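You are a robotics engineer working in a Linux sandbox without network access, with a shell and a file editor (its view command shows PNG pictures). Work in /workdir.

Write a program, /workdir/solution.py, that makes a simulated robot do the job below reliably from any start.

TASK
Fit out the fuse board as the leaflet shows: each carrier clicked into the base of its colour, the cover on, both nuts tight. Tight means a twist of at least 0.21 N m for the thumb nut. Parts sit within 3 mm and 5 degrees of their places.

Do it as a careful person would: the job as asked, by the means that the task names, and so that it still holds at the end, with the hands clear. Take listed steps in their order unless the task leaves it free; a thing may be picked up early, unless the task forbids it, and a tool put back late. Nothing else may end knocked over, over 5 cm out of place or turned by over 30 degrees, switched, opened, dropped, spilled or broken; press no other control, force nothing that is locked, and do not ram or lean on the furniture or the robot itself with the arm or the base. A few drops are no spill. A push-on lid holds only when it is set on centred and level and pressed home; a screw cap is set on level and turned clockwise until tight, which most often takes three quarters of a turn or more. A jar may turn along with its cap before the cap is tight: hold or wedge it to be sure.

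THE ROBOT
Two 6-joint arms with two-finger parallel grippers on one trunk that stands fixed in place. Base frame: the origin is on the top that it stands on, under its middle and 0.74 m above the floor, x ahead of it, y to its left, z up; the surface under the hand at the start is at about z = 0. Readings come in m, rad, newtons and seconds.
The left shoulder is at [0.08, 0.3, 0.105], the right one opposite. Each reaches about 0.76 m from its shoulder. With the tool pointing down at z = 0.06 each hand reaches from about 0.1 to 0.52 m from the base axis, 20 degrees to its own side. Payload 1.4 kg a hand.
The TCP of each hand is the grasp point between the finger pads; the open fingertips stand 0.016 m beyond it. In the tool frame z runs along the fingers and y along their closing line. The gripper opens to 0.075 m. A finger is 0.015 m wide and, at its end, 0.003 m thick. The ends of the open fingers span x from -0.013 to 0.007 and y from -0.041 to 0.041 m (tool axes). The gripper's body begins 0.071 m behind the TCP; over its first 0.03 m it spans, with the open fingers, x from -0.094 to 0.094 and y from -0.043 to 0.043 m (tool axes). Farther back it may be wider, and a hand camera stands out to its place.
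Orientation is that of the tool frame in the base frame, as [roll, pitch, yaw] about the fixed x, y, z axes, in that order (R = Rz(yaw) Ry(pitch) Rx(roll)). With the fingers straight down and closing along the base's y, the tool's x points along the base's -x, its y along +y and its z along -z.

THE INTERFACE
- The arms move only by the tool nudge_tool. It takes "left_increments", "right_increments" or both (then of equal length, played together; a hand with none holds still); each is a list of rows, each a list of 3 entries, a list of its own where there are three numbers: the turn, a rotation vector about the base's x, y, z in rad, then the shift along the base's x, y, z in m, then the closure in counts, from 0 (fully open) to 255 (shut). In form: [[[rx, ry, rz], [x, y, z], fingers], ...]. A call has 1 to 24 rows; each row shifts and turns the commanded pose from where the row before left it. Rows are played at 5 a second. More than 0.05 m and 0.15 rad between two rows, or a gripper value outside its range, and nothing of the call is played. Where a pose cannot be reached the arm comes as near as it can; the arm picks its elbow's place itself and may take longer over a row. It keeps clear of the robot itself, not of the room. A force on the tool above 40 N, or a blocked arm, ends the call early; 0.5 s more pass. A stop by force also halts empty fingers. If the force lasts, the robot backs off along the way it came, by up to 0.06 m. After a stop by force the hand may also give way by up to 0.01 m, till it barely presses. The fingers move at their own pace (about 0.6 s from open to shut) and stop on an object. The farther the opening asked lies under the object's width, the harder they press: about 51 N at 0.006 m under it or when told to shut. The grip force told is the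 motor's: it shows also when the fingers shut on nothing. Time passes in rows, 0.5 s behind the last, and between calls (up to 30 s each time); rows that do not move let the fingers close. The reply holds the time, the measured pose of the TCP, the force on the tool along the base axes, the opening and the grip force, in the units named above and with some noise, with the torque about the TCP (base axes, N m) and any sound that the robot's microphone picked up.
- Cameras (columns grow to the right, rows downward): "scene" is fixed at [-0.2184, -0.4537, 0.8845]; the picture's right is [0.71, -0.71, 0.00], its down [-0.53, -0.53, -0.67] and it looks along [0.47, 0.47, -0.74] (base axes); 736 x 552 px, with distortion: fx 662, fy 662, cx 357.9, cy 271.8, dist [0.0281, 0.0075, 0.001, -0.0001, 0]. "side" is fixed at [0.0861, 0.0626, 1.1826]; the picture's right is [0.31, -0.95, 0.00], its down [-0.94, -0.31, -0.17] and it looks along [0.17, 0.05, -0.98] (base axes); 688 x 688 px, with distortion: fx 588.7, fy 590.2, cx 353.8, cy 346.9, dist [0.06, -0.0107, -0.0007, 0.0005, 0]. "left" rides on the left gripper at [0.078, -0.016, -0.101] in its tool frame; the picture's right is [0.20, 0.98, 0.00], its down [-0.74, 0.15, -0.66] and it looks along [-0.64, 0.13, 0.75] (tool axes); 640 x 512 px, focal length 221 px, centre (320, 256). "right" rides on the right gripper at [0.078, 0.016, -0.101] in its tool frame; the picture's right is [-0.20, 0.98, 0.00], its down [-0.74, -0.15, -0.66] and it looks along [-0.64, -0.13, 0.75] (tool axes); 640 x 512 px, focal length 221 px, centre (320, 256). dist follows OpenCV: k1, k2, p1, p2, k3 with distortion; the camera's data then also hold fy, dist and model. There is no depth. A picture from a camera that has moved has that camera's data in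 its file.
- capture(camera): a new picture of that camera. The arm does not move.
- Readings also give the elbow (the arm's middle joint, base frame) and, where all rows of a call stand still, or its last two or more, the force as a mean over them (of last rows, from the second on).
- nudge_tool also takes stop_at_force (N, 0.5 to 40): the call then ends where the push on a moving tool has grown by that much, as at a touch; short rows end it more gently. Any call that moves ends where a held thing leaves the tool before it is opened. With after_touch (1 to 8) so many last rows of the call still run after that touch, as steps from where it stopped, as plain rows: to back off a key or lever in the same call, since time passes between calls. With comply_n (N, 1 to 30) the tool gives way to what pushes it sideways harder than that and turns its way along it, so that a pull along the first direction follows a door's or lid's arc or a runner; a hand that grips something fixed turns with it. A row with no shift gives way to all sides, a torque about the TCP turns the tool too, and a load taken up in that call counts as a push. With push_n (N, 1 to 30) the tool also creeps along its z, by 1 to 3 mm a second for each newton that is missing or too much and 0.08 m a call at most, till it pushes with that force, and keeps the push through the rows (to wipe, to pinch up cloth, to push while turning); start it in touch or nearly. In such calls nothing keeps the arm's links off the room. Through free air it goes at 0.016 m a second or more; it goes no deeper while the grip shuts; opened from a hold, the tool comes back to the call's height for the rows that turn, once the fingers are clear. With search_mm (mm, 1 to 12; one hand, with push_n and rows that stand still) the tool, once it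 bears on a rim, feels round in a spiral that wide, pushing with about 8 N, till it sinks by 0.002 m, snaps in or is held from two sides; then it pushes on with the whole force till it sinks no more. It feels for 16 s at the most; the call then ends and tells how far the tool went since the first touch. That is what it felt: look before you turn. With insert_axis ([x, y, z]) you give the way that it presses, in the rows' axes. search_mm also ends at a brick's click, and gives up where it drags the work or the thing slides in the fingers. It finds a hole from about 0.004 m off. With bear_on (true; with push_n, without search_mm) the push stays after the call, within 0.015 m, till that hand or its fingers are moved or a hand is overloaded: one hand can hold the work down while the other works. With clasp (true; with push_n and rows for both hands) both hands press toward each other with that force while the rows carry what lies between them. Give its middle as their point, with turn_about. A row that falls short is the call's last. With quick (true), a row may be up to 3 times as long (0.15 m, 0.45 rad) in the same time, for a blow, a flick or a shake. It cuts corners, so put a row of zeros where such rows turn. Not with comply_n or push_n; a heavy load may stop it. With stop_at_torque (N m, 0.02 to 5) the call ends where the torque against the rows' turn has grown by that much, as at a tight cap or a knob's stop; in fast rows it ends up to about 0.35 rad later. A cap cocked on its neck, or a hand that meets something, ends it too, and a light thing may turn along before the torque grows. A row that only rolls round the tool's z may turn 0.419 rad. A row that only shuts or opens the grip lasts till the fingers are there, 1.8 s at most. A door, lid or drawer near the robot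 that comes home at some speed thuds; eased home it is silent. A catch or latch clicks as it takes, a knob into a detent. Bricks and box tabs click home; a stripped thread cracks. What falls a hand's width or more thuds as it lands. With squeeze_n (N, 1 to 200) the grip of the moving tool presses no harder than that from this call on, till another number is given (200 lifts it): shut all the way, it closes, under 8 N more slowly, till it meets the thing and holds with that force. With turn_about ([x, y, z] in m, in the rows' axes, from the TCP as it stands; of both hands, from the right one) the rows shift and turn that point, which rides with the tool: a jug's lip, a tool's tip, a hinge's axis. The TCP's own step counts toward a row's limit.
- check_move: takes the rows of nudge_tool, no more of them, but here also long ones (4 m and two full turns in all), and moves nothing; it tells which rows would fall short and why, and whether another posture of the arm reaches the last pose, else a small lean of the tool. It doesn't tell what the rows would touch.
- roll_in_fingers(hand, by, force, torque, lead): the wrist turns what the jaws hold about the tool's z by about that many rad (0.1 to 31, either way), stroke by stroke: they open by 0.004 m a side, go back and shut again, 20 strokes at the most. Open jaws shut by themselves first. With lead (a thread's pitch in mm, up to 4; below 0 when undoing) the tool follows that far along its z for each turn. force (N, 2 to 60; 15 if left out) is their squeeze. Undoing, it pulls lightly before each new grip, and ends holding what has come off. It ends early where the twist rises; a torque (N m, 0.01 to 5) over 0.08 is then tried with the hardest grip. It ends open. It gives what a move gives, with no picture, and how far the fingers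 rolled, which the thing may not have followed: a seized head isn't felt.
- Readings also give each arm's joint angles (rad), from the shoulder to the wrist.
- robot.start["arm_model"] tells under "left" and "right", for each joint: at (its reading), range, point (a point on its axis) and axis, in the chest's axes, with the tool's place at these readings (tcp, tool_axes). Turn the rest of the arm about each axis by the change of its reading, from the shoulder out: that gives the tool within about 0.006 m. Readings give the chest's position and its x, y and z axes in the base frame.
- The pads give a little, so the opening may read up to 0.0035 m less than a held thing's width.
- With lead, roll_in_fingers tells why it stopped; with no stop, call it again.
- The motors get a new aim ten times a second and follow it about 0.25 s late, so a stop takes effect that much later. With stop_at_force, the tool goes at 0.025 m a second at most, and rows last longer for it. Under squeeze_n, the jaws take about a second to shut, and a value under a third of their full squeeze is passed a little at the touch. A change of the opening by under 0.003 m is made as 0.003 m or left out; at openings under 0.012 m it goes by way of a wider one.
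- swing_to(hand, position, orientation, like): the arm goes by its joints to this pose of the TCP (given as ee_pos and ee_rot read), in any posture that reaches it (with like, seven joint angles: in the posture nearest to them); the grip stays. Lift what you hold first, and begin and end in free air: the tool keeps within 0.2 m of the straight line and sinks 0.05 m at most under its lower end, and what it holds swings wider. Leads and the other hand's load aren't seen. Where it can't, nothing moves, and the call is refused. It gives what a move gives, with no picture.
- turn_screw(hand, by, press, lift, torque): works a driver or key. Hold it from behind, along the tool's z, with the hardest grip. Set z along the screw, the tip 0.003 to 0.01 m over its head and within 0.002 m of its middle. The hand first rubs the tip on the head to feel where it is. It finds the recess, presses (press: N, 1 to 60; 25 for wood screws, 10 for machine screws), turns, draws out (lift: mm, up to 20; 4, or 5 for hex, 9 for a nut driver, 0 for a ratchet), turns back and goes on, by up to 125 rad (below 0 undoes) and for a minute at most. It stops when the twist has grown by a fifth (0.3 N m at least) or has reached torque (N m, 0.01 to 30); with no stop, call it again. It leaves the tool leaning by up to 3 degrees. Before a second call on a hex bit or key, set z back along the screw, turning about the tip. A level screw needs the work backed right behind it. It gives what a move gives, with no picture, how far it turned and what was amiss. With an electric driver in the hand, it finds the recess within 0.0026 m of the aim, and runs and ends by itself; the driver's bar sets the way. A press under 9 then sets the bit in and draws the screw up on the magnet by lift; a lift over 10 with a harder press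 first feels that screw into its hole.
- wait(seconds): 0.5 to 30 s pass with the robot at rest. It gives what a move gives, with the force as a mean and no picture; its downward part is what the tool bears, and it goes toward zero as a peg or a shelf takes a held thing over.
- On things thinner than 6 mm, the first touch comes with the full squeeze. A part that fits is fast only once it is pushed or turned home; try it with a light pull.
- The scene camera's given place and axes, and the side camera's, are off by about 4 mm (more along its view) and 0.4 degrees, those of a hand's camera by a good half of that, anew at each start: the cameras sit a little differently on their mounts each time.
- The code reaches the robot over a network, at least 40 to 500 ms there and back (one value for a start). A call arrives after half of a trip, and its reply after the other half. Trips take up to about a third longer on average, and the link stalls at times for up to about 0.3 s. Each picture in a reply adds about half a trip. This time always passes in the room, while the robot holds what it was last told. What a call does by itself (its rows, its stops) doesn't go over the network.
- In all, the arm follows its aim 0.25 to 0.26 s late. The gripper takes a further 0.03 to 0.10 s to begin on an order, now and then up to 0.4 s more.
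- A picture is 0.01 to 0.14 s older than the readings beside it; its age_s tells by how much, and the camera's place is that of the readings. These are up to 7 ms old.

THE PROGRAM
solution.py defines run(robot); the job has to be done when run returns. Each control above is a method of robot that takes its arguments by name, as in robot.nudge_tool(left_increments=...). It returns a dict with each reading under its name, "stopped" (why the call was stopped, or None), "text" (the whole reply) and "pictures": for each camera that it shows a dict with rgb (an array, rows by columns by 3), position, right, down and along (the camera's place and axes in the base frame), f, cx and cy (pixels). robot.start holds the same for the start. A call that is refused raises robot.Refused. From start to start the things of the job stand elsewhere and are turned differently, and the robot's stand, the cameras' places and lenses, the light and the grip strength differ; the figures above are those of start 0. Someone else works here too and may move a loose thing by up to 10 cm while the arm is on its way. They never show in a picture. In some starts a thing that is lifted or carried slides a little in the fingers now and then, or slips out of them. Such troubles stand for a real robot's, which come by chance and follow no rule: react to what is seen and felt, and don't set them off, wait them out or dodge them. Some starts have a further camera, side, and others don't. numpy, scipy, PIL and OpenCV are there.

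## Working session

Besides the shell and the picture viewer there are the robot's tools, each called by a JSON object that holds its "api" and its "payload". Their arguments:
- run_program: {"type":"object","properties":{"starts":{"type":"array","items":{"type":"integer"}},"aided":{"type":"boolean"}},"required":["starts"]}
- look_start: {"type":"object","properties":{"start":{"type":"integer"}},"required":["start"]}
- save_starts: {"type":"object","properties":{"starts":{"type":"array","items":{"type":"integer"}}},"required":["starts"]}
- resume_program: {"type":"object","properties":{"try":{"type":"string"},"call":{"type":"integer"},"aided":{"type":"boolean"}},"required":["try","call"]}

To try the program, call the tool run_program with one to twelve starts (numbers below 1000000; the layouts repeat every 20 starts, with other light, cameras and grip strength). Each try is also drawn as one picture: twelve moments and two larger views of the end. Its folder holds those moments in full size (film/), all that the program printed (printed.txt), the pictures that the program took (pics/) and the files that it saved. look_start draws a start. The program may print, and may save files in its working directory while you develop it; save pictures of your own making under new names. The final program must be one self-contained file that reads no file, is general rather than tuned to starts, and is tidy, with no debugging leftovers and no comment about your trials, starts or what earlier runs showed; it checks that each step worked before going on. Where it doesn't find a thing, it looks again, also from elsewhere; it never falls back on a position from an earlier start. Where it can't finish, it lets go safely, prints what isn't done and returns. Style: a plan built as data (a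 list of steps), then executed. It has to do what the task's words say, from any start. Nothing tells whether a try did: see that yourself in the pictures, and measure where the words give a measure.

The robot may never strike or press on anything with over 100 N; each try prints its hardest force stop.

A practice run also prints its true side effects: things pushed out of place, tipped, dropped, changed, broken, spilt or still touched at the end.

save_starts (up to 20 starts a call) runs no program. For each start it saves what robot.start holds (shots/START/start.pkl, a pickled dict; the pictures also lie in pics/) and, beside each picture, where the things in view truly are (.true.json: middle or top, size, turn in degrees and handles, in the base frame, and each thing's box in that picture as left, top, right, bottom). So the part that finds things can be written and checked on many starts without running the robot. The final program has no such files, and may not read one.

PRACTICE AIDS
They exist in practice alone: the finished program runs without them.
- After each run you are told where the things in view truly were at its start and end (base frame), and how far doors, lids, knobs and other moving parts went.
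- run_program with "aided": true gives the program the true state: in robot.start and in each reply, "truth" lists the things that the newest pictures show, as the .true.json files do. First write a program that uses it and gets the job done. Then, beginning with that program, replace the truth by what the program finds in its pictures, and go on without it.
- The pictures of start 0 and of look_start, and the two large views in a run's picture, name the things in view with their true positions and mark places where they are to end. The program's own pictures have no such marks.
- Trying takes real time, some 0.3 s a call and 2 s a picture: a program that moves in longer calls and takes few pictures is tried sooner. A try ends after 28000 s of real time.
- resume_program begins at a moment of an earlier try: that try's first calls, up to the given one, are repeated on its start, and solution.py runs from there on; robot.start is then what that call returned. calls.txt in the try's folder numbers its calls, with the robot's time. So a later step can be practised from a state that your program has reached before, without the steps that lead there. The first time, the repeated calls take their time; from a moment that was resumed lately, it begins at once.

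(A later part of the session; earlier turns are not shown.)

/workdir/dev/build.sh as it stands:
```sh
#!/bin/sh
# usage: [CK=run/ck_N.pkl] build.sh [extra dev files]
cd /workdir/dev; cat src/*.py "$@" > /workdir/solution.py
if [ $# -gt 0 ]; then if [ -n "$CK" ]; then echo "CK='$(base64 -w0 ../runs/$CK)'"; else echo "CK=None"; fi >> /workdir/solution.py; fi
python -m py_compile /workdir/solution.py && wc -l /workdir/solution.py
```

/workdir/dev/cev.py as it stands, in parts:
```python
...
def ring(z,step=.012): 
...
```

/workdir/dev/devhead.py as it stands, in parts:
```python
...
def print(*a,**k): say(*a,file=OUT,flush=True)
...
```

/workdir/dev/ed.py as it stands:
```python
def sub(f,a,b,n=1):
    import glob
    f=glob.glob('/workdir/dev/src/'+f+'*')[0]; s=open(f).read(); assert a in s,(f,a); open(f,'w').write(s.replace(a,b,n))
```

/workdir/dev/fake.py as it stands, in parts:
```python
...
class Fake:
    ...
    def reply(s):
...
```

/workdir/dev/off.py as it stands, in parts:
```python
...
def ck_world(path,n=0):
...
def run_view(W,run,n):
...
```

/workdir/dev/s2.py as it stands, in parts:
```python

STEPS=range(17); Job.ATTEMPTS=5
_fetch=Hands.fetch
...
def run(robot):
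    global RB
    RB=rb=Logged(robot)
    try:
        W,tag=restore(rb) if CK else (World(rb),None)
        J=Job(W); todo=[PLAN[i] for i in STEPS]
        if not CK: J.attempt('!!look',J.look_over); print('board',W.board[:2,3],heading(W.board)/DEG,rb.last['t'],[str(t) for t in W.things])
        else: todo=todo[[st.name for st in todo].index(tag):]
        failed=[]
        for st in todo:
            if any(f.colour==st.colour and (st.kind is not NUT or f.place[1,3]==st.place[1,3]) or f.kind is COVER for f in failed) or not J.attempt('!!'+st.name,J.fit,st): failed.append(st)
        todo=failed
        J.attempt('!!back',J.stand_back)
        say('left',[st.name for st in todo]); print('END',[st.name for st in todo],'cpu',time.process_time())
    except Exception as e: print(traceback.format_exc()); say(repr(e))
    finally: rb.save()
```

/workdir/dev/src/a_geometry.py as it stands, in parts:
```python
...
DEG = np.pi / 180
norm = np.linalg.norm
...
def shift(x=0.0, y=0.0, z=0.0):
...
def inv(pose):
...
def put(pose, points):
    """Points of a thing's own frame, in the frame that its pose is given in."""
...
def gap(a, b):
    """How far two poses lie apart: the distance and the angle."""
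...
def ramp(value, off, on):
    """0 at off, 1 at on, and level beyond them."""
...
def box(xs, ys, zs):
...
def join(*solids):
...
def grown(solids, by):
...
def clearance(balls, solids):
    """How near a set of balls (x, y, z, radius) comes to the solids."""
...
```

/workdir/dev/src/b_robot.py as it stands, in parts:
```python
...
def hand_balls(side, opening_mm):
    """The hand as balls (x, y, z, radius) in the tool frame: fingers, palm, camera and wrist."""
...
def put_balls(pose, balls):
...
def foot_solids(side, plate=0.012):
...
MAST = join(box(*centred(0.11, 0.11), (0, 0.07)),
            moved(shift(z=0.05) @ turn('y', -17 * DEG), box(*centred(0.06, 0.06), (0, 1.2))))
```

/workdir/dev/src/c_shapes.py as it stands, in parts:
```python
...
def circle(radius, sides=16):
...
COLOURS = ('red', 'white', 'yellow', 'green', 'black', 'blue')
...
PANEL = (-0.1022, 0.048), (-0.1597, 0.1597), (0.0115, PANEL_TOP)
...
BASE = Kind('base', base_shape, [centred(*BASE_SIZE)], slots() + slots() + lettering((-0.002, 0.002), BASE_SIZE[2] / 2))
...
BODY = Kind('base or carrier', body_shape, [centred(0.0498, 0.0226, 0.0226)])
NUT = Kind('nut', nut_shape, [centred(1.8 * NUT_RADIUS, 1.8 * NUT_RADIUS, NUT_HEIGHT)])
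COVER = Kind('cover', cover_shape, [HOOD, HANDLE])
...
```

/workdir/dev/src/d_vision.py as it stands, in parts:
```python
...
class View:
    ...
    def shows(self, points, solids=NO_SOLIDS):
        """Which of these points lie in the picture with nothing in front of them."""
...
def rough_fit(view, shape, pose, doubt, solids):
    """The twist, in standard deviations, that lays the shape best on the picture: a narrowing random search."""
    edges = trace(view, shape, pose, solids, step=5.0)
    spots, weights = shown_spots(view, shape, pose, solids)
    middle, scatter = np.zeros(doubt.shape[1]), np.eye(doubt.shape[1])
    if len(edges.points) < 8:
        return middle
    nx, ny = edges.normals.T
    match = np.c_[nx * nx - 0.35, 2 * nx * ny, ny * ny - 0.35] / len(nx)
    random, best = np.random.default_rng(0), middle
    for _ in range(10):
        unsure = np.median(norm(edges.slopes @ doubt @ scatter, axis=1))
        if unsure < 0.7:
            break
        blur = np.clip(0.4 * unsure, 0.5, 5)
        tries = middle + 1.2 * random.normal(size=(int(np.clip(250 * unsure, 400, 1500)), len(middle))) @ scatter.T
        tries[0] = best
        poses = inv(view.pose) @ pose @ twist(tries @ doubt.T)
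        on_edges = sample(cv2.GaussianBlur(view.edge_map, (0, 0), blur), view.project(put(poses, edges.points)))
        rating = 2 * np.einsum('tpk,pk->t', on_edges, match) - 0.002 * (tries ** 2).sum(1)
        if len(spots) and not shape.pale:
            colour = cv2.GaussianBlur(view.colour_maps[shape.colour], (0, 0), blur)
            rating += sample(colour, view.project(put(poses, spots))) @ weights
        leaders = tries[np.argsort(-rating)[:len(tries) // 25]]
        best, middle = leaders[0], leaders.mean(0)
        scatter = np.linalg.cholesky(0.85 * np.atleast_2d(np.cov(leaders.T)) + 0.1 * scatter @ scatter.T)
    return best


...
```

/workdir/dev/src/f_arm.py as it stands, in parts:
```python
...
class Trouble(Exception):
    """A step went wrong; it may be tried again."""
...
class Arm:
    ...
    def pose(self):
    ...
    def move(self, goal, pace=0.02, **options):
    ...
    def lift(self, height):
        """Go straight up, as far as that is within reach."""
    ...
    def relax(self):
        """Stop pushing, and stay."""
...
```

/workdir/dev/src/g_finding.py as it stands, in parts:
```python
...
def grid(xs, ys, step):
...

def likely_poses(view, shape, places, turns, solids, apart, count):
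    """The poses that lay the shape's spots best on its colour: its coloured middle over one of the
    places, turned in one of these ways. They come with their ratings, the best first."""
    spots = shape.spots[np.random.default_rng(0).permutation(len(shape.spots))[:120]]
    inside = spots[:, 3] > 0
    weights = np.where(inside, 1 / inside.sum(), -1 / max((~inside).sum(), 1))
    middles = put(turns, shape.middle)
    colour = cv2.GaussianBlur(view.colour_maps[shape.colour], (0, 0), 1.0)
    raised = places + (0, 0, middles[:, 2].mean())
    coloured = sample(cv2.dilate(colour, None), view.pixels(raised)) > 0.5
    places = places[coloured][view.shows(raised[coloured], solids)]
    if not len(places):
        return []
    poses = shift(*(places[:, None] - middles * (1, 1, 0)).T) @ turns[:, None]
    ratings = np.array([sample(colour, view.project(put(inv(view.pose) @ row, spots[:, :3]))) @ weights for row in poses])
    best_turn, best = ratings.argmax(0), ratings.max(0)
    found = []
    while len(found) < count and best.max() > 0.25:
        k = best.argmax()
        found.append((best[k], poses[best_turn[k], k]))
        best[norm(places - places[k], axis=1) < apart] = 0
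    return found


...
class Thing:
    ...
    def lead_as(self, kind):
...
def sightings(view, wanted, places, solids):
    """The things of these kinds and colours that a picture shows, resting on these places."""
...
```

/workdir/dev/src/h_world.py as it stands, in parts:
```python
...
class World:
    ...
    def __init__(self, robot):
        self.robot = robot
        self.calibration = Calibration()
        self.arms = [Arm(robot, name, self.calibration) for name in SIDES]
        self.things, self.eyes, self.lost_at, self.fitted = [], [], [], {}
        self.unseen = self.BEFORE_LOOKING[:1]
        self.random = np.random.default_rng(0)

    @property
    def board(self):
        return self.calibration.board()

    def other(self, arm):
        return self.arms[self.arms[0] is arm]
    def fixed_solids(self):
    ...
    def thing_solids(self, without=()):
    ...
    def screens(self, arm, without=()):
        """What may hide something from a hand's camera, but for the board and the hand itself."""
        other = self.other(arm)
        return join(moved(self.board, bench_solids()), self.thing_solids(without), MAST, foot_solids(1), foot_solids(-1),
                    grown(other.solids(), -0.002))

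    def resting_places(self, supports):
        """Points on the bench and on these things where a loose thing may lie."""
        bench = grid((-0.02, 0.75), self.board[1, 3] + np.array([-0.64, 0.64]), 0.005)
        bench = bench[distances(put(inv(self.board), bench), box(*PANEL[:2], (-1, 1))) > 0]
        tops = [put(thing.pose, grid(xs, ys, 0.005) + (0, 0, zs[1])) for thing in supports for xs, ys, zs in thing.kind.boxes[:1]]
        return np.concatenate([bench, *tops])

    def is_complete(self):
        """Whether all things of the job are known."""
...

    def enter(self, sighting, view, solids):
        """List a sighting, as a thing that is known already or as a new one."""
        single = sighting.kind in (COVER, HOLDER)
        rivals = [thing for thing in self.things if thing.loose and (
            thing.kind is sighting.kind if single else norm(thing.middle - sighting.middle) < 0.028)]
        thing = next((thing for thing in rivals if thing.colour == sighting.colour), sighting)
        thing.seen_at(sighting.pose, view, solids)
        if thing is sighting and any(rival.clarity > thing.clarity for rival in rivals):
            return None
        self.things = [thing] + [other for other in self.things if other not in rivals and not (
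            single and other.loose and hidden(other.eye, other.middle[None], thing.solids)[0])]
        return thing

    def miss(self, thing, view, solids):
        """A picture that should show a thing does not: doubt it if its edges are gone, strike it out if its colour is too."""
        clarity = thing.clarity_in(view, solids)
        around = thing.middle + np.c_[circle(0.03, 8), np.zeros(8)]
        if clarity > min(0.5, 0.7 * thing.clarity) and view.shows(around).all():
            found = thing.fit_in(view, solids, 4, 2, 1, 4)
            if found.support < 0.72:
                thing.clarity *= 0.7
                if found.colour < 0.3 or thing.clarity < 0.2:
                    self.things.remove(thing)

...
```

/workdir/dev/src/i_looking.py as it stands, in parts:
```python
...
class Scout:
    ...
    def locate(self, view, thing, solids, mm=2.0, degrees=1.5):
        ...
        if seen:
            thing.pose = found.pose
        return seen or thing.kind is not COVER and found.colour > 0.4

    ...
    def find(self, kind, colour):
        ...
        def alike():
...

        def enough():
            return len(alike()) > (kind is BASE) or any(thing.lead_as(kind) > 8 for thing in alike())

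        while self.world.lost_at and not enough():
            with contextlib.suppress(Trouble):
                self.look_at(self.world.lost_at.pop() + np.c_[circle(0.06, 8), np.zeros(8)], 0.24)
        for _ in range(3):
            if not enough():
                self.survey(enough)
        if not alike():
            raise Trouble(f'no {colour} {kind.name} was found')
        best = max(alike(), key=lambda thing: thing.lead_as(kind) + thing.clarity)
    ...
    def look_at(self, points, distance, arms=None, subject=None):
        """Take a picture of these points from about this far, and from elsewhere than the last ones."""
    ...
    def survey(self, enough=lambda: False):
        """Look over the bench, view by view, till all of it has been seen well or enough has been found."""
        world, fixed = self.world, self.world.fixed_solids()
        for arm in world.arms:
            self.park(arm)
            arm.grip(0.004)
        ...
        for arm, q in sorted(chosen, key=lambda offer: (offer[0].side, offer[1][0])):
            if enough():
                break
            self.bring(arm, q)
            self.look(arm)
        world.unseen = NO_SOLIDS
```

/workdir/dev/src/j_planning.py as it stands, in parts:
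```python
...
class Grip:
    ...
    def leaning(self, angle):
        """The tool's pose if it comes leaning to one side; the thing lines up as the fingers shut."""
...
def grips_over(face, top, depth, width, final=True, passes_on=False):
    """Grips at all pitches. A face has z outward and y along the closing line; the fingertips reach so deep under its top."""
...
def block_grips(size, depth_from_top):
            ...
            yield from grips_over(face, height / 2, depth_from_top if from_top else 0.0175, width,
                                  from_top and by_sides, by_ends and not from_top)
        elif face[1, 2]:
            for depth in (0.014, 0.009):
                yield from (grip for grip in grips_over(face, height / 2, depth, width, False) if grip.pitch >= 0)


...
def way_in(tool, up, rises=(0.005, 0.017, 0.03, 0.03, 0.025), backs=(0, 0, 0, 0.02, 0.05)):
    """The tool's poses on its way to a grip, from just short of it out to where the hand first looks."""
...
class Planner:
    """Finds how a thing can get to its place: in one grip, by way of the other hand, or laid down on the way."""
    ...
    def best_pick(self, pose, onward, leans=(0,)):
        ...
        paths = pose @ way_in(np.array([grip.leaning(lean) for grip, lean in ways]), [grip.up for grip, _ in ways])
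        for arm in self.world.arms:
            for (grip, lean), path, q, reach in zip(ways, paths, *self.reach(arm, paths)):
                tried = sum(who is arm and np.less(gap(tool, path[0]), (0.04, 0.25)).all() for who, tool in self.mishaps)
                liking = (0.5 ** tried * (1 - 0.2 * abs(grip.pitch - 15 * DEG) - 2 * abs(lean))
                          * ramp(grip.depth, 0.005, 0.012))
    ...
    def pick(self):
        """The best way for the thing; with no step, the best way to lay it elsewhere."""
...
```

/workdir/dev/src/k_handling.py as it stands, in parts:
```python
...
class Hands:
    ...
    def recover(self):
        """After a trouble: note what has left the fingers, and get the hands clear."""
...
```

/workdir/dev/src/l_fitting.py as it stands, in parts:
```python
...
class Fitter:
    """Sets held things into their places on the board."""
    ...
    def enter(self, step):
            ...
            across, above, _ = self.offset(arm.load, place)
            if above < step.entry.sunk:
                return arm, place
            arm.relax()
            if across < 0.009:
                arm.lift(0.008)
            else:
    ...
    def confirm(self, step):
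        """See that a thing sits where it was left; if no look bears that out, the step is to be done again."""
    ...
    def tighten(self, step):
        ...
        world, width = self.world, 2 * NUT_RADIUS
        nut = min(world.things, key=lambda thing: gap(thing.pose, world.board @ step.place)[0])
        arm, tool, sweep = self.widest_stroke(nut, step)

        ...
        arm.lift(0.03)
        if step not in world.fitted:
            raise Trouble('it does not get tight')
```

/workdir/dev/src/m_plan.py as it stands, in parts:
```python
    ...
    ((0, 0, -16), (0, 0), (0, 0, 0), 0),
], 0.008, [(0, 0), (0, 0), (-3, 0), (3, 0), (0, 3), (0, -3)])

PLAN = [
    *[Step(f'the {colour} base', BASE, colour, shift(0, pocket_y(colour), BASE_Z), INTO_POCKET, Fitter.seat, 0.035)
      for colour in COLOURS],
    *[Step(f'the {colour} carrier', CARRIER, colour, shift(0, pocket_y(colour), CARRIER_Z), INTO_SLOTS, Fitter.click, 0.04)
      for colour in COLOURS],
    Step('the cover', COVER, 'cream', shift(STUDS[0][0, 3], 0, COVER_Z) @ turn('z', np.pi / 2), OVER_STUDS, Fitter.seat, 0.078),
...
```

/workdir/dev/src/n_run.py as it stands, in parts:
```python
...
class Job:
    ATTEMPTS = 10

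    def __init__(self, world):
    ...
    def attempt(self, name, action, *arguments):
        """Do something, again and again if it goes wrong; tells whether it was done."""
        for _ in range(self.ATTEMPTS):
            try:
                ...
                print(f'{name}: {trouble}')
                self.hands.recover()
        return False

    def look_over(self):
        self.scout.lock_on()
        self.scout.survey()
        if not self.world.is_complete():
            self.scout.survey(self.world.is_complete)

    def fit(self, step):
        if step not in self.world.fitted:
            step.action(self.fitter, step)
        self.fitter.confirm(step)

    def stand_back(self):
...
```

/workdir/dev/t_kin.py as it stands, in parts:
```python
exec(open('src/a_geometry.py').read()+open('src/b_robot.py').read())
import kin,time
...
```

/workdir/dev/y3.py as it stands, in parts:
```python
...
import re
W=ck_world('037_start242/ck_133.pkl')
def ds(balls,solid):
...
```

```bash
cd /workdir/dev; python - <<'E'
from ed import sub
# entry check
sub('l_',"""            if above < step.entry.sunk:
                return arm, place
            arm.relax()
            if across < 0.009:
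""","""            near = across < 0.0095
            if near and above < step.entry.sunk:
                return arm, place
            arm.relax()
            if near:
""")
sub('m_',"], 0.008, [(0, 0), (0, 0), (-3, 0)","], 0.005, [(0, 0), (0, 0), (-3, 0)")
sub('i_',"return seen or thing.kind is not COVER and found.colour > 0.4","return seen or thing.is_block and found.colour > 0.4")
# tighten: check the nut
sub('l_',"""        if step not in world.fitted:
            raise Trouble('it does not get tight')""","""        if step not in world.fitted:
            self.confirm(seating)
            raise Trouble('it does not get tight')""")
sub('l_',"""        nut = min(world.things, key=lambda thing: gap(thing.pose, world.board @ step.place)[0])
""","""        seating = min(world.fitted, key=lambda earlier: gap(earlier.place, step.place)[0])
        _, nut, _ = world.fitted[seating]
""")
# world: time, tops, board search
sub('h_',"""        self.random = np.random.default_rng(0)
""","""        self.random = np.random.default_rng(0)
        self.deadline = np.inf

    @property
    def time(self):
        return max(arm.reply['t'] for arm in self.arms)
""")
sub('h_',"""        tops = [put(thing.pose, grid(xs, ys, 0.005) + (0, 0, zs[1])) for thing in supports for xs, ys, zs in thing.kind.boxes[:1]]
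        return np.concatenate([bench, *tops])""","""        return np.concatenate([bench, *[top_of(thing.pose, *thing.kind.boxes[0]) for thing in supports]])""")
sub('g_',"""def likely_poses(""","""def top_of(pose, xs, ys, zs):
    \"\"\"Points all over the top of a box.\"\"\"
    return put(pose, grid(xs, ys, 0.005) + (0, 0, zs[1]))


def likely_poses(""")
sub('h_',"""    def enter(self, sighting""","""    def notice_on_board(self, view, kind, colour):
        \"\"\"List what a picture shows of this kind and colour, lying on the board or on what is fitted to it.\"\"\"
        fitted = [thing for _, thing, _ in self.fitted.values()]
        solids = join(self.fixed_solids(), *[thing.solids for thing in fitted])
        places = np.concatenate([top_of(self.board, *PANEL), *[top_of(thing.pose, *thing.kind.boxes[0]) for thing in fitted]])
        for sighting in sightings(view, [(kind, colour)], places, solids):
            self.enter(sighting, view, solids)

    def enter(self, sighting""")
sub('i_',"""        def enough():
            return len(alike()) > (kind is BASE) or any(thing.lead_as(kind) > 8 for thing in alike())

        while self.world.lost_at and not enough():
            with contextlib.suppress(Trouble):
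                self.look_at(self.world.lost_at.pop() + np.c_[circle(0.06, 8), np.zeros(8)], 0.24)
        for _ in range(3):
            if not enough():
                self.survey(enough)
        if not alike():
            raise""","""        def enough(lead=8):
            return len(alike()) > (kind is BASE) or any(thing.lead_as(kind) > lead for thing in alike())

        while self.world.lost_at and not enough():
            with contextlib.suppress(Trouble):
                self.look_at(ring(self.world.lost_at.pop(), 0.06), 0.24)
        self.survey(enough)
        for y in (0, -0.11, 0.11, -0.05, 0.05):
            if not enough():
                with contextlib.suppress(Trouble):
                    view = self.look_at(put(self.world.board, ring((-0.03, y, 0.09), 0.04)), 0.16)
                    self.world.notice_on_board(view, BODY if colour in COLOURS else kind, colour)
        self.survey(enough)
        if not enough(-8):
            raise""")
sub('i_',"""        world, fixed = self.world, self.world.fixed_solids()
""","""        if enough():
            return
        world, fixed = self.world, self.world.fixed_solids()
""")
sub('h_',"""        around = thing.middle + np.c_[circle(0.03, 8), np.zeros(8)]
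        if clarity > min(0.5, 0.7 * thing.clarity) and view.shows(around).all():""","""        if clarity > min(0.5, 0.7 * thing.clarity) and view.shows(ring(thing.middle, 0.03)).all():""")
sub('g_',"""def top_of(""","""def ring(middle, radius):
    return middle + np.c_[circle(radius, 8), np.zeros(8)]


def top_of(""")
sub('k_',"""        for _ in range(10):
            arm = next""","""        while self.world.time < self.world.deadline:
            arm = next""")
sub('n_',"""    ATTEMPTS = 10
""","""    ATTEMPTS = 15
    PATIENCE = 1200
""")
sub('n_',"""        \"\"\"Do something, again and again if it goes wrong; tells whether it was done.\"\"\"
""","""        \"\"\"Do something, again and again if it goes wrong, but not for ever; tells whether it was done.\"\"\"
        self.world.deadline = self.world.time + self.PATIENCE
""")
sub('n_',"""                self.hands.recover()
""","""                self.hands.recover()
            if self.world.time > self.world.deadline:
                break
""")
sub('n_',"""        if not self.world.is_complete():
            self.scout.survey(self.world.is_complete)
""","""        self.scout.survey(self.world.is_complete)
""")
sub('n_',"""        if step not in self.world.fitted:
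            step.action(self.fitter, step)
        self.fitter.confirm(step)
""","""        \"\"\"Do a step and check it; before that, any earlier one that has come undone.\"\"\"
        for due in [earlier for earlier in PLAN[:PLAN.index(step)] if earlier not in self.world.fitted] + [step]:
            if due not in self.world.fitted:
                due.action(self.fitter, due)
            self.fitter.confirm(due)
""")
# grips
sub('j_',"""                                  from_top and by_sides, by_ends and not from_top)
""","""                                  from_top and by_sides, by_ends and not from_top)
        if by_sides and face[0, 0]:
            for end in (-0.017, 0.017):
                yield from grips_over(face @ shift(end), height / 2, 0.01, width, False)
""")
sub('j_',"        elif face[1, 2]:\n","        if face[2, 1] and face[1, 2]:\n")
sub('j_',"""    \"\"\"By the sides, by the ends or, with a finger between a carrier's blades, by the top and the bottom.\"\"\"""","""    \"\"\"By the sides (near one end if need be), by the ends or, with a finger between the blades, by the top and the bottom.\"\"\"""")
sub('j_',"""        for arm in self.world.arms:
            for (grip, lean), path, q, reach in zip(ways, paths, *self.reach(arm, paths)):
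""","""        for arm in self.world.arms:
            aloof = ramp(clearance(put_balls(paths[:, 0], hand_balls(arm.side, 40)), ROBOT), -0.01, 0.045)
            for (grip, lean), path, q, reach, apart in zip(ways, paths, *self.reach(arm, paths), aloof):
""")
sub('j_',"liking = (0.5 ** tried * (1 -","liking = (0.5 ** tried * max(apart, 0.1) * (1 -")
sub('h_',"self.thing_solids(without), MAST, foot_solids(1), foot_solids(-1),\n                    grown(other.solids(), -0.002))","self.thing_solids(without), ROBOT, grown(other.solids(), -0.002))")
s=open('src/b_robot.py').read(); i=s.index('MAST = '); print(s[i-330:])
E
```

```text
     moved(links[6] @ seat, join(hand_solids(opening), wrist_solids(side))))


def foot_solids(side, plate=0.012):
    return moved(shift(SHOULDER[0], side * SHOULDER[1]),
                 join(box((-0.04, 0.04), (-0.10, 0.10), (0, plate)), box((-0.045, 0.05), (-0.048, 0.048), (0, 0.15))))


TABLE = box(*centred(4, 4), (-1, 0))
MAST = join(box(*centred(0.11, 0.11), (0, 0.07)),
            moved(shift(z=0.05) @ turn('y', -17 * DEG), box(*centred(0.06, 0.06), (0, 1.2))))
```

```bash
cd /workdir/dev; cat >> src/b_robot.py <<'E'
ROBOT = join(MAST, foot_solids(1), foot_solids(-1))
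E
cat > y7.py <<'E'
exec(open('off.py').read())
import time
W=ck_world('037_start242/ck_133.pkl'); t=[t for t in W.things if t.colour=='yellow' and t.kind is BASE][0]
d=lambda p:'%s lean %.0f pitch %.0f w%.0f off %s ease %.2f'%(p.arm.name,p.lean/DEG,p.grip.pitch/DEG,p.grip.width*1e3,p.grip.face[:3,3],p.ease) if p.arm else None
M=[]
for i in range(5):
    t0=time.time(); p=Planner(W,t,PLAN[2],M).pick(); T=t.pose@p.grip.leaning(p.lean); hb=put_balls(T,hand_balls(p.arm.side,round(p.opening*1e3)))
    print(d(p),'%.1fs'%(time.time()-t0),[round(1e3*float(clearance(hb,s[None]))) for s in ROBOT[:4]]); M.append((p.arm,t.pose@way_in(p.grip.leaning(p.lean),p.grip.up)[0]))
run='037_start253'; W=ck_world(run+'/ck_997.pkl')
for t in W.things:
    if not t.loose: W.fitted[id(t)]=(None,t,None)
nut=min(W.things,key=lambda t:norm(t.pose[:3,3]-put(W.board,(0,-.132,.1)))); del W.fitted[id(nut)]; W.things.remove(nut); print([str(t) for t in W.things])
for n in range(186,196):
    try: a,v=run_view(W,run,n)
    except IndexError: break
    k=list(W.things); t0=time.time()
    for kind,c in ((NUT,'brass'),(BODY,'black'),(BODY,'white'),(BODY,'yellow')): W.notice_on_board(v,kind,c)
    print(n,[(str(t),put(inv(W.board),t.pose[:3,3]).round(3)) for t in W.things if t not in k],'%.1f'%(time.time()-t0)); 
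    for t in W.things:
        if t not in k and t.kind is NUT: print(d(Planner(W,t,PLAN[14]).pick()))
    W.things=k
E
python y7.py
```

```text
Traceback (most recent call last):
  File "/workdir/dev/y7.py", line 3, in <module>
    W=ck_world('037_start242/ck_133.pkl'); t=[t for t in W.things if t.colour=='yellow' and t.kind is BASE][0]
                                             ~~~~~~~~~~~~~~~~~~~~~~~~~~~~~~~~~~~~~~~~~~~~~~~~~~~~~~~~~~~~~~^^^
IndexError: list index out of range
```

```bash
cd /workdir/dev; cat pd.sh; timeout 570 sh pd.sh 2>&1 | cut -c1-220 | tail -30
```

```text
(OMP_NUM_THREADS=1 python t_d.py 100 102 103 105 106 > a.txt 2>&1 & OMP_NUM_THREADS=1 python t_d.py 107 108 110 113 115 > b.txt 2>&1; wait); cat a.txt b.txt
61s 100 err mm [3.1 8.3] deg [0.8 2.1] 
61s 102 err mm [ 1.7 15.1] deg [0.6 3.4] 
62s 103 err mm [2.8 7.7] deg [0.8 2.4] weak black carrier 2; KIND blue base at [ 0.348 -0.279] lead 13
68s 105 err mm [2.  7.8] deg [1.2 4.4] weak white base 0
66s 106 err mm [3.5 9.4] deg [0.6 2.1] 
64s 107 err mm [2.2 5.9] deg [0.7 3.3] KIND green base at [ 0.45  -0.289] lead 11
62s 108 err mm [ 3.1 15.5] deg [0.9 1.7] 
55s 110 err mm [ 2.  13.6] deg [ 0.8 59.4] TOP green carrier at [ 0.338 -0.388] lead 29; MISS thumb nut [ 0.641 -0.227]
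59s 113 err mm [ 2.1 14.4] deg [ 0.8 13.7] TOP white carrier at [ 0.444 -0.311] lead 10
61s 115 err mm [2.1 8.7] deg [0.7 3.5] 
```

```bash
cd /workdir/dev; sed -i "s/ck_133.pkl/ck_164.pkl/" y7.py; python y7.py
```

```text
right lean 0 pitch 30 w22 off [0. 0. 0.] ease 0.35 1.4s [36, 61, 9, 26]
right lean 0 pitch 36 w52 off [0. 0. 0.] ease 0.38 1.8s [25, 56, 20, 32]
right lean 0 pitch 30 w22 off [0. 0. 0.] ease 0.18 1.9s [36, 61, 9, 26]
left lean 0 pitch -6 w52 off [0. 0. 0.] ease 0.29 2.4s [22, 51, 18, 16]
right lean 0 pitch 54 w52 off [0. 0. 0.] ease 0.24 2.0s [23, 48, 18, 61]
['nut', 'cover', 'blue carrier', 'holder', 'black carrier', 'red carrier', 'green carrier', 'blue base', 'black base', 'green base', 'yellow base', 'white base', 'red base', 'white carrier', 'yellow carrier']
186 [] 1.2
187 [('white carrier', array([ 0.016, -0.093,  0.09 ]))] 1.2
188 [('white carrier', array([-0.068,  0.007,  0.052])), ('nut', array([0.001, 0.132, 0.096]))] 1.4
right lean 0 pitch 36 w30 off [0. 0. 0.] ease 0.77
189 [('white base', array([0.042, 0.027, 0.1  ]))] 1.1
190 [] 1.0
191 [('yellow base', array([ 0.014, -0.12 ,  0.1  ]))] 1.2
192 [('yellow base', array([ 0.014, -0.115,  0.1  ]))] 1.0
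193 [('yellow carrier', array([ 0.016, -0.114,  0.1  ]))] 1.1
194 [('white base', array([ 0.001, -0.091,  0.09 ])), ('nut', array([ 0.02 , -0.116,  0.096]))] 1.1
right lean 0 pitch 36 w30 off [0. 0. 0.] ease 0.26
```

```bash
cd /workdir/dev; python - <<'E'
from ed import sub
sub('j_',"ROBOT), -0.01, 0.045)","ROBOT), 0.006, 0.038)")
sub('j_',"max(apart, 0.1)","max(apart, 0.16)")
E
sed -i "s/range(5)/range(9)/" y7.py; python y7.py | head -9; grep -n "__main__\|argv" t_p.py | head; tail -25 t_p.py
```

```text
right lean 0 pitch 30 w22 off [0. 0. 0.] ease 0.18 1.0s [36, 61, 9, 26]
right lean 0 pitch 36 w52 off [0. 0. 0.] ease 0.25 1.1s [25, 56, 20, 32]
right lean 0 pitch 54 w52 off [0. 0. 0.] ease 0.17 1.2s [23, 48, 18, 61]
right lean -10 pitch 24 w52 off [0. 0. 0.] ease 0.18 1.2s [32, 57, 18, 23]
left lean 0 pitch 6 w22 off [-0.017  0.     0.   ] ease 0.20 1.7s [24, 42, 17, 19]
right lean 10 pitch 18 w22 off [-0.017  0.     0.   ] ease 0.18 1.5s [22, 47, 18, 39]
left lean 0 pitch -6 w52 off [0. 0. 0.] ease 0.19 1.6s [22, 51, 18, 16]
right lean 0 pitch 30 w22 off [-0.017  0.     0.   ] ease 0.13 1.8s [27, 52, 17, 35]
right lean 10 pitch 0 w22 off [-0.017  0.     0.   ] ease 0.09 2.2s [41, 59, 17, 24]
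15:if sys.argv[0]=='t_p.py':
16:  for n in map(int,sys.argv[1:]):
    return W
import json
def dsc(p): return '%s%s%d:%.2f'%(p.arm.name[0]+'L'*bool(p.lean),'s' if p.grip.final else 'e' if p.grip.width>.04 else 'x',round(p.grip.pitch/DEG),p.ease) if p.arm else 'NONE'
if sys.argv[0]=='t_p.py':
  for n in map(int,sys.argv[1:]):
    W=truth_world(n); out=[]; t0=time.time()
    for st in PLAN:
        c=[t for t in W.things if t.loose and t.kind is st.kind and t.colour==st.colour]
        if not c: out.append('??'); continue
        t=c[0]; s=''
        for k in range(3):
            P=Planner(W,t,st); p=P.pick(); s+=dsc(p)
            if not p.arm: break
            e,ho=P.onward(p.arm,p.grip)
            if e<P.GOOD:
                e2,spot=P.laying(p.arm,p.grip)
                if P.rather(e2,e): t.pose=spot; s+='_'; continue
            if ho:
                G,R=p.arm,ho.taker; G.q=W.calibration.readings_for(G.side,ho.pose@p.grip.tool); t.pose=ho.pose; w0=R.reply; R.reply={**w0,R.name+'_width':ho.opening}; G.reply={**w0,G.name+'_width':p.grip.width}
                q=W.calibration.readings_for(R.side,ho.pose@way_in(ho.grip.tool,ho.grip.up)[-1]); n_=next(('%d/%d'%(i,len(r)) for i,rm in enumerate(W.TRAVEL_ROOMS) for r in [W.route(R,q,W.obstacles(R),rm)] if r),'NOWAY')
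                G.q=G.parked; R.reply=G.reply=w0; s+='>%d@%d,%d,%d[%s]'%(round(ho.grip.pitch/DEG),*(ho.pose[:3,3]*100),n_)
            break
        if not p.arm: s+=str(t.pose[:2,3].round(2))
        out.append(s); t.pose=st.places(W)[0]; t.loose=False
    print(n,'%.0fs'%(time.time()-t0),' '.join(out[6:]),flush=True)
```

```bash
cd /workdir/dev; export OMP_NUM_THREADS=1; (timeout 200 python t_p.py 0 1 2 3 4 5 6 7 8 9 > a.txt 2>&1 &  timeout 200 python t_p.py 10 11 12 13 14 15 16 17 18 19 > b.txt 2>&1; wait); cat a.txt b.txt | sed 's/@[^ ]*\]//g' | cut -c1-230
```

```text
0 83s re30:0.59>18 re12:0.92>18 re-24:0.65>24 le6:0.79>36 re12:0.79>30 le0:0.75_le36:0.85>24 ls36:0.80 rs-6:0.87_ls18:0.97 ls42:0.38 ?? ??
1 57s re0:0.88>18 re18:0.77>18 re-12:0.13>18 re30:0.88>18 re30:0.87>24 rx24:0.74_re12:0.86>30 ls30:0.86 rs12:0.96_ls18:0.97 rs30:0.86 ?? ??
10 62s re12:0.71>30 rx36:0.73_re12:0.81>30 re6:0.79>36 re6:0.59>42 le12:0.81>30 le48:0.77>30 ls48:0.23 rs42:0.55_ls30:0.86 rs30:0.86 ?? ??
11 110s re12:0.86>30 re6:0.65>30 re24:0.75_re0:0.77>36 le18:0.62>36 lx12:0.78_le18:0.79>30 le18:0.79>30 ls18:0.40_ls48:0.40 rs12:0.86_ls30:0.86 rs30:0.86 ?? ??
```

```bash
cd /workdir/dev; cat tp1.txt tp2.txt | sed 's/@[^ ]*\]//g' | cut -c1-200 | head -12; export OMP_NUM_THREADS=1; python -m cProfile -s cumtime t_p.py 1 2>&1 | head -32 | cut -c1-150
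```

```text
13 104s le12:0.86>30 re6:0.73>36 re12:0.79_le-6:0.86>18 re12:0.78_le12:0.92>18 re36:0.17_le18:0.87>18 re12:0.78_le36:0.86>18 rs48:0.76_rs30:0.86 rs36:0.80 rs18:0.97 ?? ??
0 91s re30:0.88>18 re12:0.92>18 re30:0.87>24 le6:0.79>36 re12:0.79>30 lx12:0.78_le36:0.85>24 ls36:0.80 rs6:0.94_ls18:0.97 rs18:0.55 ?? ??
1 55s re6:0.90>18 re18:0.77>18 re-12:0.59>18 re30:0.88>18 re30:0.87>24 rx24:0.74_re12:0.86>30 ls30:0.86 rs12:0.96_ls18:0.97 rs30:0.86 ?? ??
2 114s le12:0.78>30 re42:0.81>24 re42:0.79>30 re0:0.72>36 re-24:0.21>42 re12:0.78_le12:0.92>18 ls0:0.73_rs30:0.86 ls30:0.86 rs18:0.97 ?? ??
3 84s re30:0.82>30 re6:0.73>36 re12:0.78_le12:0.92>18 re12:0.79_le-6:0.86>18 re12:0.78_le0:0.88>18 rs18:0.97 rs60:0.73_rs30:0.86 ls42:0.59 rs12:0.56 ?? ??
4 54s re12:0.92>18 re0:0.84>12 re6:0.80>24 re-6:0.86>18 le12:0.91>24 le18:0.83>18 ls30:0.86 ls18:0.97 rs18:0.97 ?? ??
5 68s re12:0.81>24 re0:0.88>18 re48:0.83>18 le18:0.83>24 re0:0.71>36 le12:0.92>18 ls36:0.80 ls42:0.59 rs18:0.97 ?? ??
1 83s re0:0.88>18@39,-2,12[0/1] re18:0.77>18@37,-11,10[0/1] re-12:0.13>18@37,0,12[0/1] re30:0.88>18@41,-7,14[0/1] re30:0.87>24@41,-7,14[0/1] rx24:0.74
         31717492 function calls (31701227 primitive calls) in 77.170 seconds

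   Ordered by: cumulative time

   ncalls  tottime  percall  cumtime  percall filename:lineno(function)
    568/1    0.051    0.000   86.223   86.223 {built-in method builtins.exec}
        1    0.004    0.004   86.223   86.223 t_p.py:1(<module>)
       18    0.005    0.000   82.273    4.571 j_planning.py:238(pick)
    29/22    0.174    0.006   82.268    3.739 j_planning.py:175(best_pick)
      891    0.040    0.000   65.535    0.074 j_planning.py:137(onward)
      507    0.580    0.001   61.132    0.121 j_planning.py:149(meeting)
     7378    0.135    0.000   47.203    0.006 j_planning.py:108(reach)
     7390    0.933    0.000   45.700    0.006 e_calibration.py:44(readings_for)
    26586    1.717    0.000   43.323    0.002 e_calibration.py:32(errors)
    26586    0.171    0.000   35.042    0.001 b_robot.py:75(weight_torques)
       18    0.008    0.000   32.081    1.782 j_planning.py:222(laying)
        7    0.001    0.000   28.129    4.018 j_planning.py:219(ease_from_spot)
    38180    0.409    0.000   26.818    0.001 {built-in method builtins.sum}
   159516    1.518    0.000   26.398    0.000 b_robot.py:77(<genexpr>)
   132930    3.230    0.000   22.190    0.000 b_robot.py:68(joint_torques)
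     2768    0.298    0.000   21.633    0.008 h_world.py:117(room)
     9381    5.762    0.001   14.106    0.002 a_geometry.py:146(distances)
     9376    0.297    0.000   14.071    0.002 a_geometry.py:155(clearance)
   132964    4.092    0.000   11.299    0.000 numeric.py:1556(cross)
     1138    0.032    0.000   10.525    0.009 j_planning.py:113(space)
    33782    2.672    0.000   10.036    0.000 b_robot.py:24(link_poses)
   610934    2.737    0.000    9.997    0.000 numeric.py:1482(moveaxis)
   221475    9.545    0.000    9.545    0.000 {method 'reduce' of 'numpy.ufunc' objects}
      631    0.051    0.000    8.382    0.013 j_planning.py:116(opening_for)
    30161    4.728    0.000    7.334    0.000 b_robot.py:37(joints_for)
     9754    0.059    0.000    7.204    0.001 {method 'max' of 'numpy.ndarray' objects}
```

```bash
cd /workdir/dev; python - <<'E'
from ed import sub
sub('j_',"aloof = ramp(clearance(put_balls(paths[:, 0], hand_balls(arm.side, 40)), ROBOT), 0.006, 0.038)","aloof = 0.3 + 0.7 * ramp(clearance(put_balls(paths[:, 0], hand_balls(arm.side, 40)), ROBOT), 0.01, 0.038)")
sub('j_',"max(apart, 0.16)","apart")
s=open('s2.py').read()
s=s.replace("; Job.ATTEMPTS=5","")
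s=s.replace("if any(f.colour==st.colour and (st.kind is not NUT or f.place[1,3]==st.place[1,3]) or f.kind is COVER for f in failed) or not","if failed or not")
s=s.replace("todo=failed","todo=failed[:1]")
open('s2.py','w').write(s)
open('chaos.py','w').write('''
_hv=Fitter.hover; CH=[0]
def hv(s,arm,st):
    r=_hv(s,arm,st); b=s.world.board[:2,3]
    for at,k,d in (((.483,.1),1,(-.06,0,0)),((.433,.05),13,(0,-.055,0))):
        if not CH[0] and norm(b-at)<.03 and st is PLAN[k]:
            CH[0]=1; arm.move(shift(*d)@arm.pose); arm.grip(arm.held_by.width+.02); arm.lift(.03); arm.grip(0); raise Trouble('CHAOS')
    return r
Fitter.hover=hv
''')
E
./build.sh devhead.py spy.py s2.py chaos.py
```

```text
2424 /workdir/solution.py
```

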